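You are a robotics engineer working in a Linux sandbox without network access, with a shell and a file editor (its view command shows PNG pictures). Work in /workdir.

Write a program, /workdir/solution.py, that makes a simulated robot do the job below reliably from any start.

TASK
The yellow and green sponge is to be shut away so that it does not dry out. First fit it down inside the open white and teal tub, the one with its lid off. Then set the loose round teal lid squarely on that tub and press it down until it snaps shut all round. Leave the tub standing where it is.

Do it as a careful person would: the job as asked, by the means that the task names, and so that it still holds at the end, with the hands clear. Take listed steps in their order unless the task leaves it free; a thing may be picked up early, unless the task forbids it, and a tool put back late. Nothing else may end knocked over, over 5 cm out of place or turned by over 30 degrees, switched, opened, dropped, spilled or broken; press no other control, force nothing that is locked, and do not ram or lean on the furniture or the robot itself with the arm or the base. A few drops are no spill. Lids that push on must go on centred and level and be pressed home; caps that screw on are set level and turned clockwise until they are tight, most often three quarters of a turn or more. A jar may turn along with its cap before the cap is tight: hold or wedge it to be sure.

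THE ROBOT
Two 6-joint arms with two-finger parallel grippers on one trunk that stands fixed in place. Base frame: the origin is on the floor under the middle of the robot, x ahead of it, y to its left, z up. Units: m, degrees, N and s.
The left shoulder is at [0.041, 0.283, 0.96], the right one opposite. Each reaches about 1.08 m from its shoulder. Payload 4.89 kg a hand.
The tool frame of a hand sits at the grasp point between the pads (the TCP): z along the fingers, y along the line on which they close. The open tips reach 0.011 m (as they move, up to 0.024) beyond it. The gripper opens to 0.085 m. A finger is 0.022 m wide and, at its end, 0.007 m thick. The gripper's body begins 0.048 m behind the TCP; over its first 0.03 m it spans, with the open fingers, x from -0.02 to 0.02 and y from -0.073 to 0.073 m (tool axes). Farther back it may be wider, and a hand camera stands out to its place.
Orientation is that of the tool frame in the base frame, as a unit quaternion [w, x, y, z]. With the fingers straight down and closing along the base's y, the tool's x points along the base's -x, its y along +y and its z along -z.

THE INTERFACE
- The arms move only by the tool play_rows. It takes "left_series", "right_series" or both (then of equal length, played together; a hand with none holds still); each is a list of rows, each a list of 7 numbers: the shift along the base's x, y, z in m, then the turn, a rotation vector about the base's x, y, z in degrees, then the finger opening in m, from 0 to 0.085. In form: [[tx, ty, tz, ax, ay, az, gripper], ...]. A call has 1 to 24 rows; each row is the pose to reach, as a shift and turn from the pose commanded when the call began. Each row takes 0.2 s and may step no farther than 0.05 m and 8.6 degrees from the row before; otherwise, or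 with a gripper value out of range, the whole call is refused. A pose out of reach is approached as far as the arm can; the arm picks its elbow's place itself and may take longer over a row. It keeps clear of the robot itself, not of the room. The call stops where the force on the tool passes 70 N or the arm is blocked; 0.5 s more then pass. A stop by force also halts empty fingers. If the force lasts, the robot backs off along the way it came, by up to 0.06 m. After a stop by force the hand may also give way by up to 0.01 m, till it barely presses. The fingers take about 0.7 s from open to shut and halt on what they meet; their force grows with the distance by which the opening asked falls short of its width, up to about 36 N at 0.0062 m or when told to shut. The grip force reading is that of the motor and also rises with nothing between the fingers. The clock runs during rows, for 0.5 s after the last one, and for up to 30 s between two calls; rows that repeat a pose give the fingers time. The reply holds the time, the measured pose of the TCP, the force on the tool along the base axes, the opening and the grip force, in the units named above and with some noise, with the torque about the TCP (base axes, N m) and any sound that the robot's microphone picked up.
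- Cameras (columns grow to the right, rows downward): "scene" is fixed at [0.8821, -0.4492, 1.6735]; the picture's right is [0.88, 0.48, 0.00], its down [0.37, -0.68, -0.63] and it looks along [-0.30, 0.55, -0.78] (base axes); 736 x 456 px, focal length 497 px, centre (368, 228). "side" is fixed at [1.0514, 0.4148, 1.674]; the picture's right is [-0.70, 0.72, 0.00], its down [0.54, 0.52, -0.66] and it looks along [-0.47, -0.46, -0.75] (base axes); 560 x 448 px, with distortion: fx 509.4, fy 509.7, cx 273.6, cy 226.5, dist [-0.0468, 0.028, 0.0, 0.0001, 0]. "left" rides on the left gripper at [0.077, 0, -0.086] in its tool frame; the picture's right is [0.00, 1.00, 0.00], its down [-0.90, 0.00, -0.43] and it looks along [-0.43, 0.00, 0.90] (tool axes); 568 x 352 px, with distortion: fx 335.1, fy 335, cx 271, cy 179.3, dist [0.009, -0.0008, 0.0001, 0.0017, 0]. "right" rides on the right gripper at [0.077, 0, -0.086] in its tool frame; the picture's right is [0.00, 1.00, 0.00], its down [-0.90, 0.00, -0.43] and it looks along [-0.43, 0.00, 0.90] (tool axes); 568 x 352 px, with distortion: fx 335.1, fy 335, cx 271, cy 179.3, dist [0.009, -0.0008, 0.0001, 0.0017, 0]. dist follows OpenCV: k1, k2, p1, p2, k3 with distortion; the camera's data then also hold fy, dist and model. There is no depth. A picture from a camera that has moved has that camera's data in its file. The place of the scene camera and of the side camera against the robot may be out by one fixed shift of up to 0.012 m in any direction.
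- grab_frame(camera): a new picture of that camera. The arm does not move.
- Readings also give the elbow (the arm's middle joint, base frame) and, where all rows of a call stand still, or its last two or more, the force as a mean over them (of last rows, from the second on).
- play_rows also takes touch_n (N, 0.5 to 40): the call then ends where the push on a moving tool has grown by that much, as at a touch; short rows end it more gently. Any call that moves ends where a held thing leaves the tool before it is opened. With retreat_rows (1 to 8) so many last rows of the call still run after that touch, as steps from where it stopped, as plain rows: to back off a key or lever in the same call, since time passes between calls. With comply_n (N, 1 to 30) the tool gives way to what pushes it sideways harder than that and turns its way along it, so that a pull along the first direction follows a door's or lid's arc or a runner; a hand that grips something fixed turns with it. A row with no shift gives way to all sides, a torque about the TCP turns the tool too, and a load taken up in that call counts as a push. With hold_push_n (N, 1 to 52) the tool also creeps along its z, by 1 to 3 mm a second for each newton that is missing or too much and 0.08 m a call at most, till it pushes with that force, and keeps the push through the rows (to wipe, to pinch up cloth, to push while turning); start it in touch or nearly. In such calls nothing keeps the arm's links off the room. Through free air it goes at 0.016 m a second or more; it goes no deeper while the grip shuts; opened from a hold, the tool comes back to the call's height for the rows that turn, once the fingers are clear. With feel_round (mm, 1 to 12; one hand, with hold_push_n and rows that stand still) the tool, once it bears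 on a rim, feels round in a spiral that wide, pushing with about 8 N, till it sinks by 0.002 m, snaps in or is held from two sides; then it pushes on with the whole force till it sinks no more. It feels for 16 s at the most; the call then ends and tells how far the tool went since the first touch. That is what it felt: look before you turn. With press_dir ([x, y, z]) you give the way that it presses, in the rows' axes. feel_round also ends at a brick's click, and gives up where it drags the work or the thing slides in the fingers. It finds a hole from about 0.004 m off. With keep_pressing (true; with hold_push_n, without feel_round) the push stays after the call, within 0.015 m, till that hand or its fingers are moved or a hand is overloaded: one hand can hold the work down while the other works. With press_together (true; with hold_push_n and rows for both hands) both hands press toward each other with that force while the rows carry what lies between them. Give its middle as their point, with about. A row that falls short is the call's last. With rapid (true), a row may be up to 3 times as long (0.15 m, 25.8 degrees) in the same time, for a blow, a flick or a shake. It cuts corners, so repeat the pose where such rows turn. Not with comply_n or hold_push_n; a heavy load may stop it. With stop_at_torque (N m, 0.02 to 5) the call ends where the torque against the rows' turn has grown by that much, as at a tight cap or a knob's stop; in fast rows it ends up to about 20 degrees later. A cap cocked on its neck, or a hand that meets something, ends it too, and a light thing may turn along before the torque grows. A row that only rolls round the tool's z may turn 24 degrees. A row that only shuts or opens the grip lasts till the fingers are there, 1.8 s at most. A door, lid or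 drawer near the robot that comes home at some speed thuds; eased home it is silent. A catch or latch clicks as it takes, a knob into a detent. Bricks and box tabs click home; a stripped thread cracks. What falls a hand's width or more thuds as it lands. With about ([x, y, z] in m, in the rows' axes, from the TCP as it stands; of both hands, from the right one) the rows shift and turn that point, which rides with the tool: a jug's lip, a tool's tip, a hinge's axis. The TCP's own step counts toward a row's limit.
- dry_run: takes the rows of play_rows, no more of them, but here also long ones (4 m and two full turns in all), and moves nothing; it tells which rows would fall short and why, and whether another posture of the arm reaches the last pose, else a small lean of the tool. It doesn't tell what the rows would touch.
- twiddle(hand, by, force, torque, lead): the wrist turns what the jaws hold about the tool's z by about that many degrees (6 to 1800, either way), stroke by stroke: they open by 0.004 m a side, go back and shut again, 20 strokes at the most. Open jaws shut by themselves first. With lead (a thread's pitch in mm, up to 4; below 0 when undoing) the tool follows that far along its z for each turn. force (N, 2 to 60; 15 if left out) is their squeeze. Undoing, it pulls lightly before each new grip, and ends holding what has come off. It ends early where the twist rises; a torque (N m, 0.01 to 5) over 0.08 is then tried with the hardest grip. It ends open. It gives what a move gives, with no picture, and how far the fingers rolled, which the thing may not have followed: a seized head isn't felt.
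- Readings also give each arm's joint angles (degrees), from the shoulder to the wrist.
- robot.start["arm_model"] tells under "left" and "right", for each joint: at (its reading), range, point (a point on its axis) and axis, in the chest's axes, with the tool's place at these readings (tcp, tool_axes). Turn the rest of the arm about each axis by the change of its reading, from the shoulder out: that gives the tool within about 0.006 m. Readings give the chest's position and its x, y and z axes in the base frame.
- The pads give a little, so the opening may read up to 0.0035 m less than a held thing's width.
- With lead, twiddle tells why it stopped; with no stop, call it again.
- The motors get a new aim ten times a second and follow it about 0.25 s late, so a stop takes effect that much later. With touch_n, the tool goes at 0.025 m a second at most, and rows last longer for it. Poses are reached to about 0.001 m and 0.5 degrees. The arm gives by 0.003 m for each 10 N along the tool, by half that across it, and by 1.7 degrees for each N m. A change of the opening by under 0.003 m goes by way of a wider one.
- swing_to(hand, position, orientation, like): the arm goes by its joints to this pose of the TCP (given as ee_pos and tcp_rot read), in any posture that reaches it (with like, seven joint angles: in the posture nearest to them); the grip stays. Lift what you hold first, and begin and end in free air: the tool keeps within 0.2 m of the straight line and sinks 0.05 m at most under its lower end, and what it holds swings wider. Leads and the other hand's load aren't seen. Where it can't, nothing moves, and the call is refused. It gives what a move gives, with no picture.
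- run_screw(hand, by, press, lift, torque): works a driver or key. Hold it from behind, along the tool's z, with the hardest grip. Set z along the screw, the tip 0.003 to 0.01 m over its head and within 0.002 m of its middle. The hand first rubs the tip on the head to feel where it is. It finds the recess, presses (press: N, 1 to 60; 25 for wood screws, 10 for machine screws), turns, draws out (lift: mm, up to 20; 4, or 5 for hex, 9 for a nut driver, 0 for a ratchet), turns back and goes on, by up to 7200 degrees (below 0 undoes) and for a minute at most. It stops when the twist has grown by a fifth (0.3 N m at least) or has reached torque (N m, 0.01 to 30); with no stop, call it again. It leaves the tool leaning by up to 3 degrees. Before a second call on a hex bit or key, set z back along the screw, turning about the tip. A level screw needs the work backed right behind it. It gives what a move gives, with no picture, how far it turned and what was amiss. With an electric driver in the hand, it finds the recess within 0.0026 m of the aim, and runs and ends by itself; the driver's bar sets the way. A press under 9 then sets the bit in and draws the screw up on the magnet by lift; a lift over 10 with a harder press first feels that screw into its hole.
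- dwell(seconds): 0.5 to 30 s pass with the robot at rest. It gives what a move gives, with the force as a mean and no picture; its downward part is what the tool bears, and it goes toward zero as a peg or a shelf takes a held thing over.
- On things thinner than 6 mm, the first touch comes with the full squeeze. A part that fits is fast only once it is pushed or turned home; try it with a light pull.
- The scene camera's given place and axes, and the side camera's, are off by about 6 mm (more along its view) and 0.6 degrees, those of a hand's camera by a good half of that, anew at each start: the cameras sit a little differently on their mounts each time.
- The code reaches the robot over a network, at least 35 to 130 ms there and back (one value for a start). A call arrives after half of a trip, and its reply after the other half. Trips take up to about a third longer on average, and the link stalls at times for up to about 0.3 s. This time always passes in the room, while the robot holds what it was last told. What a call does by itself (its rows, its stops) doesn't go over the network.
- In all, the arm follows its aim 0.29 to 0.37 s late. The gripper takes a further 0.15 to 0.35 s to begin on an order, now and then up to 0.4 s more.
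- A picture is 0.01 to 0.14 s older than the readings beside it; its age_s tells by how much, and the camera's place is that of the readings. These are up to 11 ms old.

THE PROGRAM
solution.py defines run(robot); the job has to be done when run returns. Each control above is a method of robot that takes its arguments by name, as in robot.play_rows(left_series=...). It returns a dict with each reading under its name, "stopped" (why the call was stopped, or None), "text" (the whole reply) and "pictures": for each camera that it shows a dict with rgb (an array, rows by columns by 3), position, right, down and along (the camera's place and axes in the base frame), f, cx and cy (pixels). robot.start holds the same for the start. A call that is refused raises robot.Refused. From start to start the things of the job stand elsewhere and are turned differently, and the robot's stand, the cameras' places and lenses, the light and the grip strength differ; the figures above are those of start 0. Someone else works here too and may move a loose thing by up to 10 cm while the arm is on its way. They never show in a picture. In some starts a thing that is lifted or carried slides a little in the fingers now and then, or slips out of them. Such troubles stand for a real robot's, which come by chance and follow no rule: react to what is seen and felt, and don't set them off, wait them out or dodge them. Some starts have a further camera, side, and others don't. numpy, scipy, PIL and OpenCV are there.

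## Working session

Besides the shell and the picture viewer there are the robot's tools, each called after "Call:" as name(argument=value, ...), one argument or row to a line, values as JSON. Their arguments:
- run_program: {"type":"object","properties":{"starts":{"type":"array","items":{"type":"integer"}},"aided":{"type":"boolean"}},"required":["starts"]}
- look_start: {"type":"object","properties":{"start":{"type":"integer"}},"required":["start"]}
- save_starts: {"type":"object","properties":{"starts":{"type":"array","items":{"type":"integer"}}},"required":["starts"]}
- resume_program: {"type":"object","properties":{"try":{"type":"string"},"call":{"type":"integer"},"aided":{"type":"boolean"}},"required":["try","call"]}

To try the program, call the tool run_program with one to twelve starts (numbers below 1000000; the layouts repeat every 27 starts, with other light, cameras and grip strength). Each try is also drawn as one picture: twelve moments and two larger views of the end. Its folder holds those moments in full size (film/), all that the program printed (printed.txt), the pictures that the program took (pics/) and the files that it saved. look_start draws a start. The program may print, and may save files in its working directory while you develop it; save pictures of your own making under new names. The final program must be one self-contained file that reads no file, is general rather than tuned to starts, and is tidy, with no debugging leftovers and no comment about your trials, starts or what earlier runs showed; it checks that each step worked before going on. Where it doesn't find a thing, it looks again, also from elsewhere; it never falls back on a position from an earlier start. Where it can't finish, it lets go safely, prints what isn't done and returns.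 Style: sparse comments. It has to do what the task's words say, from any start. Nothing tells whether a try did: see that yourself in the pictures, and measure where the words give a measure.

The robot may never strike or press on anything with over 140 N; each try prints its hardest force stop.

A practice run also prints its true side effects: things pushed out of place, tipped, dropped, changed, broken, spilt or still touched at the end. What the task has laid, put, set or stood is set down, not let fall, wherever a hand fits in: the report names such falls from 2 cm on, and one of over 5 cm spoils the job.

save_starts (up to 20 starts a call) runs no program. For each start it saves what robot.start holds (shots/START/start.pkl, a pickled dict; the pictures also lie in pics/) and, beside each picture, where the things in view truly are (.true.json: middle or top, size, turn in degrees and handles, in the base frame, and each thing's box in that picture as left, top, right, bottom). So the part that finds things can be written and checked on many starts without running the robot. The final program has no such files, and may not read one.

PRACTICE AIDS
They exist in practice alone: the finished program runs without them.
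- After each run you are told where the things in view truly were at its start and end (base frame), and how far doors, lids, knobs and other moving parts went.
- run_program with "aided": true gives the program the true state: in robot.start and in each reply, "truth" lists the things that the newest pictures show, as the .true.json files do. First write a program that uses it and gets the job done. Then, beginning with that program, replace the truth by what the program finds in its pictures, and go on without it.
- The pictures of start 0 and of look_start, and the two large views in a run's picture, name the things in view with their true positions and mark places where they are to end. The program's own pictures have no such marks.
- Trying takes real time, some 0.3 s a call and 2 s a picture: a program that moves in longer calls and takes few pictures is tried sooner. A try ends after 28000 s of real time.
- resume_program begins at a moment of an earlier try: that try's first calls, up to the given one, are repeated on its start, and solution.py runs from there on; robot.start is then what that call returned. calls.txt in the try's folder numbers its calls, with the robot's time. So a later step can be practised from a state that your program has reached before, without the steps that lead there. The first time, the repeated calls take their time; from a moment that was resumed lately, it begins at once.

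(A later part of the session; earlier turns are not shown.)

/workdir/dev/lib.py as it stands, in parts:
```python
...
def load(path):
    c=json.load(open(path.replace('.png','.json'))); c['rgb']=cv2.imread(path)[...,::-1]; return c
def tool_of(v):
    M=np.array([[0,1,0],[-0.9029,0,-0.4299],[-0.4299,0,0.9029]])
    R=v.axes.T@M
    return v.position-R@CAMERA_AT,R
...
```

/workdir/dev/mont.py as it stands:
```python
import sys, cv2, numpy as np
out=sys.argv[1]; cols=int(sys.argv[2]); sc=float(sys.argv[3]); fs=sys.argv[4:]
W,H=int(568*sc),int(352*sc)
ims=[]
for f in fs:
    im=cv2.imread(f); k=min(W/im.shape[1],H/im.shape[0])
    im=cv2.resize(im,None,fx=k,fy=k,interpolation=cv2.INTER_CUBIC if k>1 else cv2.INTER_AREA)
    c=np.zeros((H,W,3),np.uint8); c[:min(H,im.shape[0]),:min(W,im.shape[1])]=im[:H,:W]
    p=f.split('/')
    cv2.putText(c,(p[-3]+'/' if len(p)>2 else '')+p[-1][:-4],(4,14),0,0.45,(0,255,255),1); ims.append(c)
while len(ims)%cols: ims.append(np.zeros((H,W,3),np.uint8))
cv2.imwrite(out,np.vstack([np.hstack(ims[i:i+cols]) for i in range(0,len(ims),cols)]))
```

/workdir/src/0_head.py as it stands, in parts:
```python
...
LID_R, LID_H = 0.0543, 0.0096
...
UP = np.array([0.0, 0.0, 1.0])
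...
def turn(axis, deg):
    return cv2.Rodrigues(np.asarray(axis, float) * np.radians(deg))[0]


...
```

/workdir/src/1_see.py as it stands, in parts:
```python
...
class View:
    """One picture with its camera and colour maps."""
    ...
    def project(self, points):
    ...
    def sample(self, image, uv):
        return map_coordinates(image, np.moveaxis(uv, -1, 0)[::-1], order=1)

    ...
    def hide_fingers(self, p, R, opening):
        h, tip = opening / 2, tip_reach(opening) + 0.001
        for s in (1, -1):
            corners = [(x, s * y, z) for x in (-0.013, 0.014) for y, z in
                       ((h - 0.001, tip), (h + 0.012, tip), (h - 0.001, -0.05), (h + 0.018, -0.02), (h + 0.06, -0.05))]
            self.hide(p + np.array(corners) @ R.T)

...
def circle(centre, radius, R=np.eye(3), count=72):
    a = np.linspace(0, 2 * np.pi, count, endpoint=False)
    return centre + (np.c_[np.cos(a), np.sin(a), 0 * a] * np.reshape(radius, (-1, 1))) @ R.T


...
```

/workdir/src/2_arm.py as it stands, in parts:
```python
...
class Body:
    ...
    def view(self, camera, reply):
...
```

```bash
cd /workdir && python3 dev/sum.py 020; ls runs | tail -20; for s in 28 32; do echo == $s; grep -n -A25 DROPPED runs/020_start$s/log.txt | cut -c1-260; done
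```

```text
020_start27 ['r50/24'] jam 2 pull 1 nudge 0 press 0 tub  | hand 19:18,0,47 27:34,-4,58 80:1,-2,59
020_start28 ['r50/25'] jam 0 pull 2 nudge 0 press 0 tub 29:2 75:69 80:65 85:57 90:54 | hand 19:17,-1,47 26:38,-1,58 72:-3,-1,59 73:-1,-37,55 85:0,-43,49 92:-40,-86,39 123:0,-3,60
020_start29 ['r50/39'] jam 0 pull 2 nudge 1 press 5 tub  | hand 20:14,0,45 26:41,-1,63 75:0,-3,61 78:61,-175,24 110:0,-2,58
020_start30 ['r50/25'] jam 0 pull 1 nudge 0 press 0 tub  | hand 21:14,0,46 28:35,3,59 74:1,-2,61
020_start31 ['r10/45', 'r50/24'] jam 1 pull 1 nudge 2 press 5 tub 51:2 101:12 102:4 113:13 123:2 | hand 21:32,0,25 40:16,0,46 47:36,1,57 96:2,-2,60 99:-6,-28,60 102:-5,0,70
020_start32 ['r50/25'] jam 0 pull 1 nudge 0 press 0 tub 31:2 80:69 85:59 90:57 95:60 100:56 | hand 21:18,1,47 30:35,6,58 77:0,-2,59 78:0,-39,53 105:-4,-20,68 106:-4,0,74
020_start33 ['r50/25'] jam 0 pull 1 nudge 0 press 0 tub  | hand 19:18,0,47 26:38,-2,58 72:0,-2,61 73:0,-39,53 75:0,-53,22 77:-29,-42,30 79:0,-53,23
020_start34 ['r50/24'] jam 0 pull 2 nudge 1 press 5 tub 30:3 | hand 20:16,0,46 28:41,-2,56 75:1,-2,60 78:69,-174,45 111:-1,-2,60
019_start10
019_start14
019_start19
019_start2
019_start20
019_start21
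019_start22
019_start23
019_start24
019_start25
019_start26
019_start9
020_start27
020_start28
020_start29
020_start30
020_start31
020_start32
020_start33
020_start34
== 28
88:DROPPED {'name': 'lid', 'centre': [0.763, 0.202, 0.903], 'size': [0.112, 0.112, 0.01], 'yaw': -89.0, 'tilt': 44, 'foot_top_z': [0.858, 0.948]}
89-  #74 look right
90-  rim [ 0.8599 -0.0318  0.9822] 0.9583333333333334
91-  #75 162.0 l 12  [0.7887, 0.0061, 1.0389] F [-0.3, 0.9, -0.6] w 0.0093 28.2  sponge[0.887, -0.102, 0.909] er tub[0.893, -0.094, 0.921] lid[0.834, -0.021, 1.0]47 INHAND [ -1 -39  53]
92-  #76 look right
93-  held lid [-0.005  -0.0192  0.0624] 22.396262558616005 [0.3056 0.3611]
94-  #77 165.7 l 12  [0.7086, 0.2049, 0.9404] F [-0.8, -1.9, 2.3] w 0.0091 27.7  sponge[0.887, -0.102, 0.909] er tub[0.893, -0.094, 0.921] lid[0.762, 0.204, 0.902]47 INHAND [ -1 -39  53]
95-  #78 look right
96-  rim [ 0.8572 -0.031   0.9822] 0.2222222222222222
97-  rim [ 0.8925 -0.0934  0.9821] 0.9444444444444444
98-  #79 168.8 r 9  [0.8089, -0.1274, 1.1281] F [-0.2, 0.2, 0.2] w 0.0848 0.0  sponge[0.887, -0.102, 0.909] er tub[0.893, -0.094, 0.921] lid[0.762, 0.204, 0.902]46 INHAND [ -1 -39  53]
99-  #80 172.3 l 14  [0.8238, -0.052, 1.0354] F [-0.3, 1.1, 0.1] w 0.0091 27.9  sponge[0.92, -0.161, 0.909] er tub[0.922, -0.152, 0.921] lid[0.867, -0.079, 0.994]51 INHAND [ -1 -41  51]
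100-  #81 look right
101-  held lid [-0.0036 -0.0184  0.0609] 23.421317700117203 [0.2778 0.25  ]
102-  #82 176.4 l 14  [0.71, 0.2034, 0.9421] F [-0.5, -2.5, 3.1] w 0.0091 27.6  sponge[0.92, -0.161, 0.909] er tub[0.922, -0.152, 0.921] lid[0.763, 0.201, 0.903]48 INHAND [ -2 -40  53]
103-  #83 look right
104-  rim [ 0.8976 -0.1026  0.9822] 0.3333333333333333
105-  rim [ 0.9216 -0.1503  0.9821] 0.9861111111111112
106-  #84 178.7 r 5  [0.8358, -0.1769, 1.1275] F [-1.4, 0.6, -0.2] w 0.0848 0.0  sponge[0.92, -0.161, 0.909] er tub[0.922, -0.152, 0.921] lid[0.763, 0.201, 0.903]48 INHAND [ -2 -40  52]
107-  #85 182.9 l 17  [0.8553, -0.1068, 1.0343] F [-1.1, 1.3, 0.5] w 0.0086 27.9  sponge[0.954, -0.209, 0.909] er tub[0.953, -0.2, 0.921] lid[0.896, -0.133, 0.991]54 INHAND [  0 -43  49]
108-  #86 look right
109-  held lid [-0.0036 -0.0177  0.0615] 22.226162799207096 [0.2361 0.1806]
110-  #87 187.6 l 17  [0.7063, 0.2029, 0.9423] F [-0.4, -1.8, 2.2] w 0.0091 28.4  sponge[0.954, -0.209, 0.909] er tub[0.953, -0.2, 0.921] lid[0.76, 0.2, 0.903]48 INHAND [ -2 -40  53]
111-  #88 look right
112-  rim [ 0.9234 -0.1596  0.9822] 0.3472222222222222
113-  rim [ 0.9531 -0.1981  0.9822] 0.9861111111111112
== 32
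93:DROPPED {'name': 'lid', 'centre': [0.761, 0.198, 0.902], 'size': [0.112, 0.112, 0.01], 'yaw': -90.0, 'tilt': 47, 'foot_top_z': [0.858, 0.946]}
94-  #79 look right
95-  rim [0.8168 0.0202 0.982 ] 0.9444444444444444
96-  #80 186.2 l 9  [0.7461, 0.0578, 1.0369] F [-0.1, 1.5, -0.7] w 0.0092 29.0  sponge[0.834, -0.046, 0.909] er tub[0.843, -0.043, 0.921] lid[0.791, 0.034, 0.995]52 INHAND [  0 -42  51]
97-  #81 look right
98-  held lid [-0.0067 -0.0019  0.073 ] 3.741200754080062 [0.25   0.4444]
99-  #82 189.3 l 9  [0.7076, 0.1971, 0.9436] F [-1.0, -2.1, 4.2] w 0.0097 28.3  sponge[0.834, -0.046, 0.909] er tub[0.843, -0.043, 0.921] lid[0.76, 0.195, 0.904]50 INHAND [ -2 -40  52]
100-  #83 look right
101-  rim [0.8157 0.0308 0.9821] 0.18055555555555555
102-  rim [ 0.844  -0.0435  0.9821] 1.0
103-  #84 193.9 r 16  [0.7618, -0.0835, 1.126] F [0.6, -0.1, 0.4] w 0.0854 0.0  sponge[0.834, -0.046, 0.909] er tub[0.843, -0.043, 0.921] lid[0.76, 0.196, 0.903]49 INHAND [ -1 -41  52]
104-  #85 197.1 l 12  [0.7764, -0.0021, 1.0347] F [-0.1, -0.1, -1.1] w 0.0093 28.9  sponge[0.864, -0.1, 0.91] er tub[0.872, -0.094, 0.921] lid[0.818, -0.026, 0.991]56 INHAND [  0 -43  48]
105-  #86 look right
106-  held lid [-0.0057 -0.0178  0.062 ] 22.75223498875054 [0.2083 0.2222]
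107-  #87 200.8 l 12  [0.7078, 0.1973, 0.9434] F [-0.6, -2.6, 5.5] w 0.0099 29.4  sponge[0.864, -0.1, 0.91] er tub[0.872, -0.094, 0.921] lid[0.76, 0.192, 0.903]49 INHAND [ -4 -41  52]
108-  #88 look right
109-  rim [ 0.8496 -0.0513  0.9821] 0.19444444444444445
110-  rim [ 0.8716 -0.0955  0.9822] 0.9861111111111112
111-  #89 203.2 r 5  [0.7876, -0.1297, 1.1265] F [0.2, 0.5, -0.7] w 0.0854 0.1  sponge[0.864, -0.1, 0.91] er tub[0.872, -0.094, 0.921] lid[0.761, 0.192, 0.903]49 INHAND [ -5 -41  53]
112-  #90 206.8 l 14  [0.8037, -0.0511, 1.0361] F [-0.5, 0.3, -0.6] w 0.0095 28.7  sponge[0.894, -0.155, 0.909] er tub[0.898, -0.145, 0.921] lid[0.844, -0.079, 0.992]55 INHAND [ -2 -43  50]
113-  #91 look right
114-  held lid [-0.0082 -0.0094  0.0649] 12.728350210241006 [0.1944 0.2083]
115-  #92 211.0 l 14  [0.7071, 0.1957, 0.9415] F [-0.9, -1.5, 3.3] w 0.0096 28.7  sponge[0.894, -0.155, 0.909] er tub[0.898, -0.145, 0.921] lid[0.761, 0.191, 0.903]48 INHAND [ -4 -39  53]
116-  #93 look right
117-  rim [ 0.8736 -0.09    0.9821] 0.2638888888888889
118-  rim [ 0.8985 -0.1465  0.9822] 0.9722222222222222
```

```bash
cd /workdir && for s in 33 27 30; do echo == $s; grep -n -B3 -A14 DROPPED runs/020_start$s/log.txt | cut -c1-250; done; cat runs/020_start33/printed.txt | tail -8
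```

```text
== 33
85-  #71 152.3 l 6  [0.6853, 0.2, 0.8627] F [1.2, -0.2, 1.9] w 0.0094 20.8  sponge[0.876, -0.103, 0.909] er tub[0.885, -0.096, 0.921] lid[0.746, 0.2, 0.863]
86-  #72 154.2 l 6  [0.7553, 0.1991, 0.9419] F [0.2, -0.7, 0.3] w 0.0094 20.4  sponge[0.876, -0.103, 0.909] er tub[0.885, -0.096, 0.921] lid[0.816, 0.199, 0.94]2 INHAND [ 0 -2 61]
87-  #73 157.7 l 3  [0.7551, 0.199, 0.9419] F [-0.4, 0.1, -0.2] w 0.0093 20.8  sponge[0.876, -0.103, 0.909] er tub[0.885, -0.096, 0.921] lid[0.808, 0.199, 0.903]47 INHAND [  0 -39  53]
88:DROPPED {'name': 'lid', 'centre': [0.808, 0.199, 0.903], 'size': [0.112, 0.112, 0.01], 'yaw': -91.0, 'tilt': 47, 'foot_top_z': [0.857, 0.948]}
89-  #74 look right
90-  rim [ 0.8848 -0.0973  0.9817] 0.9722222222222222
91-  #75 161.3 l 14  [0.8175, -0.0565, 1.0344] F [0.1, 1.1, 0.0] w 0.0046 18.0  sponge[0.877, -0.103, 0.909] er tub[0.885, -0.096, 0.921] lid[0.836, -0.068, 0.981]92 INHAND [  0 -53  22]
92-  #76 look right
93-  held lid [-0.017   0.0046  0.0785] 4.903516755490575 [0.0139 0.8333]
94-  #77 165.4 l 14  [0.756, 0.2002, 0.9538] F [-1.2, -4.4, 19.2] w 0.0196 20.9  sponge[0.877, -0.103, 0.909] er tub[0.885, -0.096, 0.921] lid[0.787, 0.169, 0.914]83 INHAND [-29 -42  30]
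95-  #78 look right
96-  rim [ 0.8846 -0.0974  0.9817] 0.9722222222222222
97-  #79 169.0 l 14  [0.8163, -0.0555, 1.0236] F [-1.1, -1.2, -0.2] w 0.0034 16.8  sponge[0.877, -0.103, 0.909] er tub[0.885, -0.096, 0.921] lid[0.835, -0.065, 0.97]93 INHAND [  0 -53  23]
98-  #80 174.7 l 24  [0.508, 0.3586, 1.194] F [-0.2, 0.7, -0.5] w 0.0034 16.4  sponge[0.877, -0.103, 0.909] er tub[0.885, -0.096, 0.921] lid[0.532, 0.358, 1.141]90
99-  #81 176.2 l 4  [0.5009, 0.361, 1.1916] F [-0.2, -0.8, -0.1] w 0.0034 16.2  sponge[0.877, -0.103, 0.909] er tub[0.885, -0.096, 0.921] lid[0.525, 0.361, 1.138]90
100-  #82 180.1 r 15  [0.684, 0.1474, 0.9793] F [1.1, 0.7, 0.2] w 0.0854 0.1  sponge[0.877, -0.103, 0.909] er tub[0.885, -0.096, 0.921] lid[0.525, 0.361, 1.138]90
101-  #83 look right
102-  lid [0.7424 0.2134 0.8628] [0.0015 0.0012] 0.0 0.027777777777777776
== 27
95-  #79 164.9 l 6  [0.6385, 0.1985, 0.8636] F [-0.5, 0.3, 1.3] w 0.0093 26.5  sponge[0.728, -0.002, 0.91] er tub[0.733, 0.004, 0.921] lid[0.697, 0.2, 0.863]1
96-  #80 167.5 l 10  [0.7083, 0.1985, 1.0186] F [0.8, -0.1, 0.0] w 0.0093 26.7  sponge[0.728, -0.002, 0.91] er tub[0.733, 0.004, 0.921] lid[0.767, 0.2, 1.017]2 INHAND [ 1 -2 59]
97-  #81 171.0 l 3  [0.7082, 0.1985, 1.0187] F [0.9, 0.7, 0.8] w 0.0 21.4  sponge[0.728, -0.002, 0.91] er tub[0.733, 0.004, 0.921]
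98:DROPPED None
99-  #82 175.3 l 17  [0.5008, 0.3602, 1.1896] F [-0.9, 0.9, 0.2] w 0.0 20.9  sponge[0.728, -0.002, 0.91] er tub[0.733, 0.004, 0.921]
100-  #83 178.1 r 11  [0.6754, 0.1804, 1.0021] F [-0.5, 0.5, -0.5] w 0.0853 0.1  sponge[0.728, -0.002, 0.91] er tub[0.733, 0.004, 0.921]
101-  #84 look right
102-  lid [0.6946 0.2038 0.8625] [0.0007 0.0014] 0.0 0.041666666666666664
103-  lid [0.795  0.393  0.8617] [0. 0.] 0.0 0.0
104-  lid [0.7767 0.5087 0.8617] [-0.0155  0.0164] 0.0 0.06944444444444445
105-  lid [0.8301 0.4593 0.8618] [-0.0139 -0.0363] 0.0 0.08333333333333333
106-  #85 184.0 r 24  [0.5015, -0.3586, 1.1893] F [-0.1, -0.6, -0.4] w 0.0853 0.0  sponge[0.728, -0.002, 0.91] er tub[0.733, 0.004, 0.921]
107-  #86 185.2 r 3  [0.5003, -0.3602, 1.1893] F [0.4, -1.0, 0.8] w 0.0853 0.1  sponge[0.728, -0.002, 0.91] er tub[0.733, 0.004, 0.921]
108-  #87 189.1 l swing  [0.5004, 0.3598, 1.1899] F [-0.8, 1.1, -1.0] w 0.0 21.1  sponge[0.728, -0.002, 0.91] er tub[0.733, 0.004, 0.921]
109-  #88 191.6 l 9  [0.5991, 0.2199, 1.2493] F [-0.2, -0.9, 0.2] w 0.0 21.1  sponge[0.728, -0.002, 0.91] er tub[0.733, 0.004, 0.921]
110-  #89 194.1 r 9  [0.5996, -0.2196, 1.2507] F [-0.2, -0.8, 0.3] w 0.0853 0.0  sponge[0.728, -0.002, 0.91] er tub[0.733, 0.004, 0.921]
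111-  #90 look scene
112-  #91 look side
== 30
87-  #73 166.7 l 6  [0.6883, 0.2014, 0.8646] F [-0.4, 0.1, 2.6] w 0.0092 38.8  sponge[0.884, -0.058, 0.909] er tub[0.892, -0.057, 0.921] lid[0.748, 0.202, 0.864]1
88-  #74 169.5 l 10  [0.7565, 0.2009, 1.0196] F [-0.8, 0.6, -0.5] w 0.0092 38.6  sponge[0.884, -0.058, 0.909] er tub[0.892, -0.057, 0.921] lid[0.817, 0.201, 1.017]2 INHAND [ 1 -2 61]
89-  #75 173.2 l 3  [0.7563, 0.2008, 1.0199] F [1.5, 0.7, -0.4] w 0.0001 31.6  sponge[0.884, -0.058, 0.909] er tub[0.892, -0.057, 0.921]
90:DROPPED None
91-  #76 177.8 l 18  [0.5019, 0.3607, 1.1894] F [0.2, 0.0, 0.5] w 0.0001 31.7  sponge[0.884, -0.058, 0.909] er tub[0.892, -0.057, 0.921]
92-  #77 181.0 r 12  [0.7227, 0.1257, 0.9778] F [0.0, 1.0, -0.2] w 0.0854 0.0  sponge[0.884, -0.058, 0.909] er tub[0.892, -0.057, 0.921]
93-  #78 look right
94-  lid [0.7469 0.2013 0.8627] [ 0.0071 -0.0002] 0.013888888888888888 0.027777777777777776
95-  lid [0.6787 0.2436 0.862 ] [-0.0038  0.0086] 0.027777777777777776 0.027777777777777776
96-  lid [0.6511 0.2063 0.862 ] [-0.0131  0.0066] 0.041666666666666664 0.013888888888888888
97-  lid [0.6938 0.1502 0.862 ] [-0.0025 -0.0155] 0.027777777777777776 0.1111111111111111
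98-  #79 185.4 l swing  [0.5003, 0.3603, 1.1891] F [0.0, -0.1, 0.9] w 0.0001 31.3  sponge[0.884, -0.058, 0.909] er tub[0.892, -0.057, 0.921]
99-  #80 188.1 l 9  [0.5989, 0.2202, 1.25] F [0.1, 0.5, -0.5] w 0.0001 31.5  sponge[0.884, -0.058, 0.909] er tub[0.892, -0.057, 0.921]
100-  #81 193.5 r 23  [0.5993, -0.2207, 1.2513] F [-0.4, -0.2, -0.2] w 0.0854 0.0  sponge[0.884, -0.058, 0.909] er tub[0.892, -0.057, 0.921]
101-  #82 look scene
102-  #83 look side
103-  #84 look left
104-  #85 look right
fault lid_low
Not done: the lid is not snapped shut (it found no way there; nothing moved).
```

```bash
cd /workdir && grep -n -B3 -A40 DROPPED runs/020_start31/log.txt | cut -c1-250; ls runs/020_start28/pics | tail -30
```

```text
116-  rim [ 0.8665 -0.0419  0.9817] 0.9861111111111112
117-  #98 213.2 l 8  [0.7887, 0.0193, 1.037] F [-0.6, 0.3, 0.4] w 0.0092 23.7  sponge[0.858, -0.045, 0.909] er tub[0.867, -0.042, 0.921] lid[0.843, -0.006, 1.034]3 INHAND [ 2 -3 60]
118-  #99 216.5 l 3  [0.7894, 0.0198, 1.037] F [0.1, 0.2, 0.2] w 0.0099 23.9  sponge[0.858, -0.045, 0.909] er tub[0.867, -0.042, 0.921] lid[0.84, -0.012, 1.009]32 INHAND [ -6 -28  60]
119:DROPPED {'name': 'lid', 'centre': [0.84, -0.012, 1.009], 'size': [0.112, 0.112, 0.01], 'yaw': -121.0, 'tilt': 32, 'foot_top_z': [0.974, 1.044]}
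120-  #100 look right
121-  held lid [-0.008  -0.0219  0.0593] 29.912224620183206 [0.6111 0.75  ]
122-  unmoved [ 0.0001 -0.0001  0.    ] 0.5
123-  #101 218.9 l 6  [0.7907, -0.0104, 1.0229] F [-1.9, 3.1, 2.3] w 0.0105 23.4  sponge[0.85, -0.055, 0.91] er tub[0.858, -0.05, 0.921]1 lid[0.845, -0.042, 1.0]26 INHAND [ -4 -23  63]
124-  #102 222.8 l 16 {'touch_n': 4.5} [0.7928, -0.0125, 0.9864] F [-1.1, 1.2, 3.8] w 0.0096 23.9  sponge[0.851, -0.059, 0.909] er tub[0.86, -0.054, 0.921] lid[0.853, -0.048, 0.987]1 INHAND [-5  0 70]
125-  #103 225.3 l 6  [0.7933, -0.012, 0.9849] F [-0.6, 0.4, -0.7] w 0.0408 0.0  sponge[0.851, -0.059, 0.909] er tub[0.86, -0.054, 0.921] lid[0.852, -0.048, 0.986]6 INHAND [-6  1 69]
126-  #104 227.6 l 8  [0.7664, 0.0028, 0.9854] F [-0.9, -0.3, 1.2] w 0.0408 0.0  sponge[0.851, -0.059, 0.909] er tub[0.86, -0.054, 0.921] lid[0.852, -0.048, 0.986]6
127-  #105 look right
128-  lid [ 0.8277 -0.022   0.9846] [-0.0231  0.274 ] 0.06944444444444445 0.06944444444444445
129-  lid [ 0.8525 -0.0477  0.9838] [-3.4232  0.0952] 0.9027777777777778 0.9722222222222222
130-nudge left [-0.0141 -0.0058  0.    ] [-0.9996  0.0278  0.    ] [  40.824    61.1038   41.2159   12.3188 -153.2929   -0.0059]
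131-  #106 229.6 l 3  [0.7664, 0.0028, 0.9853] F [0.0, 0.0, 0.3] w 0.0607 0.0  sponge[0.851, -0.059, 0.909] er tub[0.86, -0.054, 0.921] lid[0.852, -0.048, 0.986]6
132-  #107 235.2 r 24  [0.4998, -0.3599, 1.1905] F [0.1, -0.7, 0.5] w 0.0854 0.0  sponge[0.851, -0.059, 0.909] er tub[0.86, -0.054, 0.921] lid[0.852, -0.048, 0.986]6
133-  #108 236.3 r 2  [0.4999, -0.36, 1.1905] F [-0.1, -1.2, 1.4] w 0.0854 0.1  sponge[0.851, -0.059, 0.909] er tub[0.86, -0.054, 0.921] lid[0.852, -0.048, 0.986]6
134-  #109 238.2 l 6  [0.7669, 0.003, 1.1213] F [-0.8, -0.8, 0.0] w 0.0607 0.2  sponge[0.851, -0.059, 0.909] er tub[0.86, -0.054, 0.921] lid[0.852, -0.048, 0.986]6
135-  #110 242.7 l 19  [0.7681, -0.0825, 1.1219] F [0.3, 0.2, 0.3] w 0.0607 0.0  sponge[0.851, -0.059, 0.909] er tub[0.86, -0.054, 0.921] lid[0.852, -0.048, 0.986]6
136-  #111 245.0 l 8  [0.766, -0.0829, 0.983] F [0.5, 0.4, 0.5] w 0.0607 0.0  sponge[0.851, -0.059, 0.909] er tub[0.86, -0.054, 0.921] lid[0.852, -0.048, 0.986]6
137-  #112 247.0 l 6  [0.7859, -0.0758, 0.9812] F [-0.2, -0.1, 0.0] w 0.0607 0.1  sponge[0.851, -0.059, 0.909] er tub[0.86, -0.054, 0.921] lid[0.852, -0.048, 0.986]6
138-  #113 251.5 l 19 {'touch_n': 5} [0.8103, -0.0653, 0.986] F [-0.7, -2.4, 0.3] w 0.0612 0.3  sponge[0.862, -0.052, 0.91] er tub[0.871, -0.048, 0.921] lid[0.869, -0.04, 0.987]6
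139-  #114 253.4 l 6  [0.7863, -0.0747, 0.9852] F [-0.8, 0.1, -0.5] w 0.0609 0.1  sponge[0.862, -0.052, 0.909] er tub[0.871, -0.048, 0.921] lid[0.869, -0.041, 0.986]6
140-  #115 255.1 l 5  [0.7677, -0.0833, 0.986] F [-0.6, 0.3, 0.3] w 0.0609 0.1  sponge[0.862, -0.052, 0.909] er tub[0.871, -0.048, 0.921] lid[0.869, -0.041, 0.986]6
141-  #116 259.8 r 20  [0.8393, -0.0538, 1.1222] F [-0.1, 0.5, 0.2] w 0.0854 0.0  sponge[0.862, -0.052, 0.909] er tub[0.871, -0.048, 0.921] lid[0.869, -0.041, 0.986]6
142-  #117 look right
143-  lid [ 0.8701 -0.0404  0.9846] [-1.9479  4.2874] 0.9583333333333334 0.9027777777777778
144-nudge left [0.0035 0.0015 0.    ] [-0.4136  0.9104  0.    ] [  1.8767  48.5479  65.4799  24.0223 -26.3193  -0.004 ]
145-  #118 264.8 r 20  [0.5013, -0.3597, 1.1894] F [-0.5, -1.1, 0.4] w 0.0854 0.0  sponge[0.862, -0.052, 0.909] er tub[0.871, -0.048, 0.921] lid[0.869, -0.041, 0.986]6
146-  #119 266.7 l 6  [0.7667, -0.0823, 1.1214] F [0.0, 0.4, -0.5] w 0.0609 0.1  sponge[0.862, -0.052, 0.909] er tub[0.871, -0.048, 0.921] lid[0.869, -0.041, 0.986]6
147-  #120 270.6 l 16  [0.8329, 0.0429, 1.1221] F [0.2, -0.2, -0.1] w 0.0609 0.1  sponge[0.862, -0.052, 0.909] er tub[0.871, -0.048, 0.921] lid[0.869, -0.041, 0.986]6
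148-  #121 272.9 l 8  [0.8319, 0.0429, 0.9807] F [-0.4, -1.4, -0.6] w 0.0609 0.1  sponge[0.862, -0.052, 0.909] er tub[0.871, -0.048, 0.921] lid[0.869, -0.041, 0.986]6
149-  #122 274.8 l 6  [0.8402, 0.0252, 0.9819] F [0.4, 0.6, -0.2] w 0.0609 0.1  sponge[0.862, -0.052, 0.909] er tub[0.871, -0.048, 0.921] lid[0.869, -0.041, 0.986]6
150-  #123 278.1 l 13 {'touch_n': 5} [0.847, 0.0093, 0.9863] F [-1.6, 0.3, -0.3] w 0.0609 1.0  sponge[0.864, -0.054, 0.91] er tub[0.872, -0.05, 0.921] lid[0.873, -0.05, 0.984]1
151-  #124 279.6 l 4  [0.8399, 0.0247, 0.9856] F [-0.1, -1.0, 0.2] w 0.0609 0.2  sponge[0.863, -0.054, 0.909] er tub[0.872, -0.049, 0.921] lid[0.872, -0.049, 0.983]
152-  #125 281.3 l 5  [0.8319, 0.0437, 0.9859] F [0.6, -0.3, -0.4] w 0.0609 0.0  sponge[0.863, -0.054, 0.909] er tub[0.872, -0.049, 0.921] lid[0.872, -0.049, 0.983]
153-  #126 286.1 r 20  [0.8461, -0.0573, 1.1218] F [-0.2, -0.2, 0.6] w 0.0854 0.1  sponge[0.863, -0.054, 0.909] er tub[0.872, -0.049, 0.921] lid[0.872, -0.049, 0.983]
154-  #127 look right
155-  lid [ 0.8715 -0.049   0.9833] [-0.5935 -0.4155] 0.9861111111111112 1.0
156-  #128 288.7 r 3  [0.8461, -0.0574, 1.1219] F [-0.8, -0.7, 1.0] w 0.0 19.2  sponge[0.863, -0.054, 0.909] er tub[0.872, -0.049, 0.921] lid[0.872, -0.049, 0.983]
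157-  #129 290.6 r 6  [0.8738, -0.0474, 1.0626] F [-0.3, -0.8, 0.9] w 0.0 18.9  sponge[0.863, -0.054, 0.909] er tub[0.872, -0.049, 0.921] lid[0.872, -0.049, 0.983]
158-  #130 look right
159-  lid [ 0.8716 -0.0491  0.983 ] [ 0.027  -0.3491] 0.9027777777777778 1.0
079_left.json
079_left.png
089_left.json
089_left.png
097_right.json
097_right.png
100_right.json
100_right.png
102_right.json
102_right.png
106_right.json
106_right.png
108_right.json
108_right.png
112_right.json
112_right.png
114_right.json
114_right.png
118_right.json
118_right.png
124_right.json
124_right.png
143_left.json
143_left.png
152_left.json
152_left.png
157_right.json
157_right.png
170_right.json
170_right.png
```

```bash
cd /workdir && sed -n 70,78p runs/020_start28/calls.txt | cut -c1-150; sed -n 97,103p runs/020_start31/calls.txt | cut -c1-150; sed -n 72,79p runs/020_start33/calls.txt | cut -c1-150; cat dev/lib.py; cat > solution.py <<'E'
import pickle
def run(robot):
    r = robot.grab_frame(camera='left')
    pickle.dump((robot.start, r), open('shot.pkl', 'wb'))
E
```

```text
70 150.3 s play_rows
71 153.0 s play_rows
72 155.0 s play_rows
73 156.7 s play_rows
74 158.7 s play_rows
75 158.8 s grab_frame
76 162.0 s play_rows
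77 162.1 s grab_frame
78 165.7 s play_rows
97 210.8 s grab_frame
98 213.2 s play_rows
99 214.8 s play_rows
100 216.5 s play_rows
101 216.6 s grab_frame
102 218.9 s play_rows
103 222.8 s play_rows
72 154.2 s play_rows
73 156.1 s play_rows
74 157.7 s play_rows
75 157.8 s grab_frame
76 161.3 s play_rows
77 161.4 s grab_frame
78 165.4 s play_rows
79 165.4 s grab_frame
import pickle, json, time, glob, os, sys
for f in ('0_head','1_see','2_arm','3_plan','dev_log'): exec(open(f'/workdir/src/{f}.py').read())
np.set_printoptions(precision=4,suppress=True,linewidth=170)
def load(path):
    c=json.load(open(path.replace('.png','.json'))); c['rgb']=cv2.imread(path)[...,::-1]; return c
def tool_of(v):
    M=np.array([[0,1,0],[-0.9029,0,-0.4299],[-0.4299,0,0.9029]])
    R=v.axes.T@M
    return v.position-R@CAMERA_AT,R
def handview(path,off=None,w=OPEN):
    v=View(load(path)); p,R=tool_of(v)
    if off is None: off=camera_offset(v,p,R)[0]
    v.position=v.position+R@off; v.hide_fingers(p,R,w); v.off=off; v.bgr=cv2.imread(path)
    return v
```

Call:
resume_program(
  try="runs/020_start28",
  call=72,
)

```text
start 28: the program ran to its end; ended at 155 s after 1 calls; force stops 0; side effects: powder tub1/cap is still touched; picture: runs/021_start28/film.png
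truly, at the start (base frame, m): sponge middle [0.896, -0.232, 0.874]; stain powder tub middle [0.863, -0.033, 0.921], turned -112.0 degrees
truly, at the end (base frame, m): sponge middle [0.853, -0.039, 0.909]; stain powder tub middle [0.86, -0.033, 0.921], turned -111.0 degrees; lid middle [0.767, 0.2, 0.938], turned -89.0 degrees; brown wax tin's lid middle [1.02, 0.07, 0.878], turned -90.0 degrees; brown wax tin middle [1.02, 0.07, 0.869], turned -90.0 degrees; blue cloth middle [1.072, 0.338, 0.859], its own corners [[0.943, 0.457, 0.86], [0.951, 0.218, 0.859], [1.192, 0.224, 0.859], [1.185, 0.463, 0.859]], 100% lying open; left brown Gresparo loafer middle [1.13, -0.055, 0.9], turned 0.0 degrees; polishing brush middle [1.08, 0.162, 0.877], turned 8.0 degrees
truly, parts that move: top drawer slides from 0 (shut) to 440 (open) mm: 0 at the start, 0 to 0 on the way, 0 at the end; second drawer slides from 0 (shut) to 440 (open) mm: 0 at the start, 0 to 0 on the way, 0 at the end; right cupboard door turns from 0 (shut) to 95 (open) degrees: 0 at the start, 0 to 0 on the way, 0 at the end
```

Call:
resume_program(
  try="runs/020_start28",
  call=74,
)

```text
start 28: the program ran to its end; ended at 159 s after 1 calls; force stops 0; side effects: powder tub1/cap is still touched; picture: runs/022_start28/film.png
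truly, at the start (base frame, m): sponge middle [0.896, -0.232, 0.874]; stain powder tub middle [0.863, -0.033, 0.921], turned -112.0 degrees
truly, at the end (base frame, m): sponge middle [0.853, -0.039, 0.909]; stain powder tub middle [0.86, -0.033, 0.921], turned -111.0 degrees; lid middle [0.763, 0.202, 0.903], turned -89.0 degrees; brown wax tin's lid middle [1.02, 0.07, 0.878], turned -90.0 degrees; brown wax tin middle [1.02, 0.07, 0.869], turned -90.0 degrees; blue cloth middle [1.072, 0.338, 0.859], its own corners [[0.943, 0.457, 0.86], [0.951, 0.218, 0.859], [1.192, 0.224, 0.859], [1.185, 0.463, 0.859]], 100% lying open; left brown Gresparo loafer middle [1.13, -0.055, 0.9], turned 0.0 degrees; polishing brush middle [1.08, 0.162, 0.877], turned 8.0 degrees
```

Call:
resume_program(
  try="runs/020_start31",
  call=100,
)

```text
start 31: the program ran to its end; ended at 217 s after 1 calls; force stops 0; side effects: powder tub1/cap is still touched; picture: runs/023_start31/film.png
truly, at the start (base frame, m): sponge middle [0.924, -0.208, 0.874]; stain powder tub middle [0.87, -0.04, 0.921], turned 2.0 degrees
truly, at the end (base frame, m): sponge middle [0.858, -0.045, 0.909]; stain powder tub middle [0.867, -0.042, 0.921], turned 2.0 degrees; lid middle [0.84, -0.012, 1.009], turned -121.0 degrees; brown wax tin's lid middle [1.02, 0.07, 0.878], turned -90.0 degrees; brown wax tin middle [1.02, 0.07, 0.869], turned -90.0 degrees; left brown Gresparo loafer middle [1.13, -0.055, 0.9], turned 0.0 degrees; polishing brush middle [1.08, 0.162, 0.877], turned 8.0 degrees; right blue trainer middle [1.115, -0.348, 0.914], turned 2.0 degrees
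truly, parts that move: top drawer slides from 0 (shut) to 440 (open) mm: 0 at the start, 0 to 0 on the way, 0 at the end; second drawer slides from 0 (shut) to 440 (open) mm: 0 at the start, 0 to 0 on the way, 0 at the end; right cupboard door turns from 0 (shut) to 95 (open) degrees: 0 at the start, 0 to 0 on the way, 0 at the end
```

Call:
resume_program(
  try="runs/020_start33",
  call=76,
)

```text
start 33: the program ran to its end; ended at 161 s after 1 calls; force stops 0; side effects: powder tub1/cap is still touched; picture: runs/024_start33/film.png
truly, at the start (base frame, m): sponge middle [0.813, -0.227, 0.874]; stain powder tub middle [0.886, -0.095, 0.921], turned -107.0 degrees
truly, at the end (base frame, m): sponge middle [0.877, -0.103, 0.909]; stain powder tub middle [0.885, -0.096, 0.921], turned -106.0 degrees; lid middle [0.836, -0.068, 0.981], turned -122.0 degrees; brown wax tin's lid middle [1.07, 0.07, 0.878], turned -90.0 degrees; brown wax tin middle [1.07, 0.07, 0.869], turned -90.0 degrees; left brown Gresparo loafer middle [1.18, -0.055, 0.9], turned 0.0 degrees; polishing brush middle [1.13, 0.162, 0.877], turned 8.0 degrees
truly, parts that move: top drawer slides from 0 (shut) to 440 (open) mm: 0 at the start, 0 to 0 on the way, 0 at the end; second drawer slides from 0 (shut) to 440 (open) mm: 0 at the start, 0 to 0 on the way, 0 at the end; right cupboard door turns from 0 (shut) to 95 (open) degrees: 0 at the start, 0 to 0 on the way, 0 at the end
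```

Call:
resume_program(
  try="runs/020_start31",
  call=98,
)

```text
start 31: the program ran to its end; ended at 213 s after 1 calls; force stops 0; side effects: powder tub1/cap is still touched; picture: runs/025_start31/film.png
truly, at the start (base frame, m): sponge middle [0.924, -0.208, 0.874]; stain powder tub middle [0.87, -0.04, 0.921], turned 2.0 degrees
truly, at the end (base frame, m): sponge middle [0.858, -0.045, 0.909]; stain powder tub middle [0.867, -0.042, 0.921], turned 2.0 degrees; lid middle [0.843, -0.006, 1.034], turned -116.0 degrees; brown wax tin's lid middle [1.02, 0.07, 0.878], turned -90.0 degrees; brown wax tin middle [1.02, 0.07, 0.869], turned -90.0 degrees; left brown Gresparo loafer middle [1.13, -0.055, 0.9], turned 0.0 degrees; polishing brush middle [1.08, 0.162, 0.877], turned 8.0 degrees; right blue trainer middle [1.115, -0.348, 0.914], turned 2.0 degrees
truly, parts that move: top drawer slides from 0 (shut) to 440 (open) mm: 0 at the start, 0 to 0 on the way, 0 at the end; second drawer slides from 0 (shut) to 440 (open) mm: 0 at the start, 0 to 0 on the way, 0 at the end; right cupboard door turns from 0 (shut) to 95 (open) degrees: 0 at the start, 0 to 0 on the way, 0 at the end
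```

```bash
cd /workdir && ls runs/02[1-5]_*/pics; python3 dev/mont.py /tmp/m.png 3 1 runs/02[1-5]_*/pics/*left.png
```

```text
runs/021_start28/pics:
096_left.json
096_left.png

runs/022_start28/pics:
099_left.json
099_left.png

runs/023_start31/pics:
130_left.json
130_left.png

runs/024_start33/pics:
101_left.json
101_left.png

runs/025_start31/pics:
128_left.json
128_left.png
```

View /tmp/m.png

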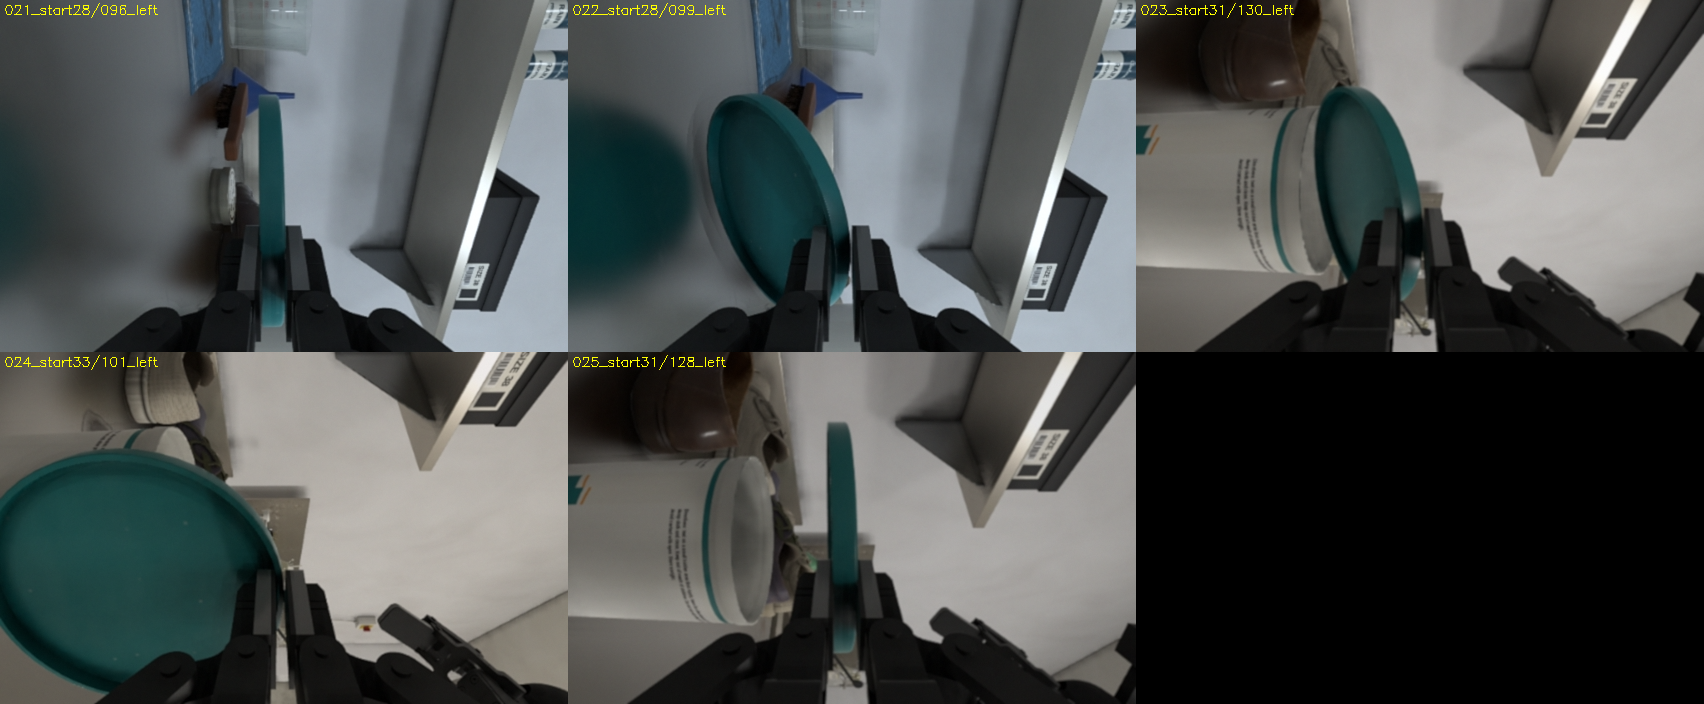

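```bash
cd /workdir && cat > dev/t12.py <<'E'
exec(open('/workdir/dev/lib.py').read())
def lid_droop(view, p, R):
    """How far the lid hangs down from the level fingers, in degrees, as that hand's camera sees it."""
    def match(droop):
        ahead = turn(np.cross(UP, R[:, 2]), droop) @ R[:, 2]
        normal = turn(np.cross(UP, R[:, 2]), droop) @ UP
        skirt = circle(p + R[:, 2] * 0.014 + ahead * 0.047, LID_R - 0.004, np.c_[ahead, R[:, 0], normal])[:22]
        teal = [np.minimum(view.sample(view.teal, view.project(skirt + normal * h)) / 0.2, 1).mean() for h in (0, 0.012)]
        return teal[0] - teal[1]
    return max(range(-12, 100, 3), key=match), [round(float(match(d)),1) for d in range(-12,100,3)]
for f in sorted(glob.glob('/workdir/runs/02[1-5]_*/pics/*left.png')):
    v=View(load(f)); p,R=tool_of(v)
    print(f[-30:], lid_droop(v,p,R))
E
python3 dev/t12.py
```

```text
/021_start28/pics/096_left.png (0, [0.0, 0.0, 0.0, 0.5, 0.6, 0.4, -0.4, -0.5, -0.3, -0.0, -0.0, -0.0, -0.0, -0.0, -0.0, 0.0, 0.0, 0.0, 0.0, 0.0, 0.0, -0.0, 0.0, 0.0, -0.0, -0.0, 0.0, -0.0, -0.0, 0.0, 0.2, 0.3, 0.3, 0.2, -0.0, -0.3, -0.4, -0.0])
/022_start28/pics/099_left.png (42, [0.0, 0.0, 0.0, 0.0, 0.0, 0.0, 0.0, 0.1, 0.2, 0.2, 0.2, 0.2, 0.1, 0.1, 0.2, 0.1, 0.1, 0.2, 0.3, 0.3, -0.3, -0.4, -0.2, 0.2, 0.1, 0.1, 0.1, 0.1, 0.1, 0.1, 0.0, 0.0, 0.1, 0.1, -0.0, -0.3, -0.4, -0.1])
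/023_start31/pics/130_left.png (24, [0.0, -0.0, 0.0, 0.0, 0.1, 0.2, 0.3, 0.3, 0.2, 0.2, 0.2, 0.3, 0.4, 0.4, 0.3, 0.1, -0.5, -0.8, -0.3, 0.1, 0.0, -0.3, -0.3, -0.1, -0.1, -0.0, -0.1, -0.1, -0.0, -0.0, -0.0, 0.0, 0.0, 0.0, -0.0, -0.0, -0.0, 0.0])
/024_start33/pics/101_left.png (66, [-0.0, -0.0, -0.0, 0.0, -0.0, 0.0, -0.0, 0.0, 0.1, 0.1, 0.1, 0.1, 0.1, 0.1, 0.1, 0.1, 0.1, 0.1, 0.1, 0.1, 0.1, 0.1, 0.1, 0.1, 0.2, 0.3, 0.3, 0.3, 0.2, 0.2, 0.1, 0.0, 0.0, 0.0, -0.1, -0.4, -0.5, -0.1])
/025_start31/pics/128_left.png (-3, [0.0, 0.0, 0.4, 1.0, 1.0, 0.6, -0.5, -0.9, -0.7, -0.4, -0.2, -0.1, -0.1, -0.0, 0.0, 0.0, 0.0, 0.0, 0.0, 0.3, 0.2, -0.1, -0.3, 0.0, 0.0, 0.0, 0.0, 0.0, 0.0, 0.0, 0.0, 0.0, 0.0, 0.0, 0.0, -0.0, -0.0, -0.0])
```

```bash
cd /workdir && cat > dev/t12.py <<'E'
exec(open('/workdir/dev/lib.py').read())
def lid_droop(view, p, R):
    """How far the lid hangs down from the level fingers, in degrees, as that hand's camera sees it."""
    teal = np.minimum(view.teal / 0.2, 1) * view.clear

    def match(droop):
        tilt = turn(np.cross(UP, R[:, 2]), droop)
        centre = p + R[:, 2] * 0.015 + tilt @ R[:, 2] * 0.048
        uv = view.project(np.vstack([circle(centre + tilt[:, 2] * h, LID_R, tilt) for h in (-LID_H / 2, LID_H / 2)]))
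        inside = cv2.fillConvexPoly(np.zeros_like(teal), cv2.convexHull(uv.astype(np.int32)), 1)
        around = cv2.dilate(inside, np.ones((21, 21))) - inside
        return np.average(teal, weights=inside * view.clear + 1e-9) - np.average(teal, weights=around * view.clear + 1e-9)

    return max(range(-12, 100, 4), key=match), [round(float(match(d)),1) for d in range(-12,100,4)]
ims=[]
for f in sorted(glob.glob('/workdir/runs/02[1-5]_*/pics/*left.png')):
    v=View(load(f)); p,R=tool_of(v); v.hide_fingers(p,R,0.0093)
    t=time.time()
    print(f[-30:], lid_droop(v,p,R), time.time()-t)
    ims.append(np.minimum(v.teal/0.2,1)*200*v.clear+50*v.clear)
cv2.imwrite('/tmp/m.png',cv2.resize(np.hstack(ims),None,fx=.6,fy=.6))
E
python3 dev/t12.py
```

```text
/021_start28/pics/096_left.png (0, [0.3, 0.5, 0.6, 0.7, 0.7, 0.5, 0.3, 0.2, 0.1, 0.0, -0.0, -0.0, -0.0, -0.1, -0.1, -0.1, -0.1, -0.1, -0.1, -0.1, -0.1, -0.2, -0.2, -0.2, -0.1, -0.1, -0.0, -0.1]) 0.045119285583496094
/022_start28/pics/099_left.png (44, [0.1, 0.1, 0.2, 0.2, 0.2, 0.2, 0.2, 0.3, 0.3, 0.3, 0.4, 0.4, 0.5, 0.6, 0.8, 0.7, 0.6, 0.5, 0.5, 0.4, 0.4, 0.3, 0.3, 0.3, 0.3, 0.4, 0.4, 0.3]) 0.04421710968017578
/023_start31/pics/130_left.png (32, [0.1, 0.1, 0.2, 0.2, 0.2, 0.3, 0.4, 0.4, 0.5, 0.5, 0.7, 0.8, 0.7, 0.5, 0.4, 0.3, 0.3, 0.2, 0.2, 0.1, 0.1, 0.1, 0.0, 0.0, -0.1, -0.1, -0.2, -0.2]) 0.043343305587768555
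/024_start33/pics/101_left.png (88, [-0.0, 0.0, 0.0, 0.0, 0.0, 0.1, 0.1, 0.1, 0.2, 0.2, 0.2, 0.3, 0.3, 0.3, 0.4, 0.4, 0.4, 0.4, 0.4, 0.5, 0.5, 0.5, 0.5, 0.5, 0.7, 0.9, 0.8, 0.7]) 0.043378353118896484
/025_start31/pics/128_left.png (-4, [0.3, 0.5, 0.7, 0.7, 0.5, 0.3, 0.1, 0.0, -0.0, -0.0, -0.0, -0.0, -0.1, -0.1, -0.1, -0.1, -0.0, -0.0, -0.0, -0.0, -0.0, -0.0, -0.0, -0.0, -0.1, -0.1, -0.1, -0.1]) 0.043016910552978516[ WARN:0@0.685] global loadsave.cpp:1063 imwrite_ Unsupported depth image for selected encoder is fallbacked to CV_8U.
```

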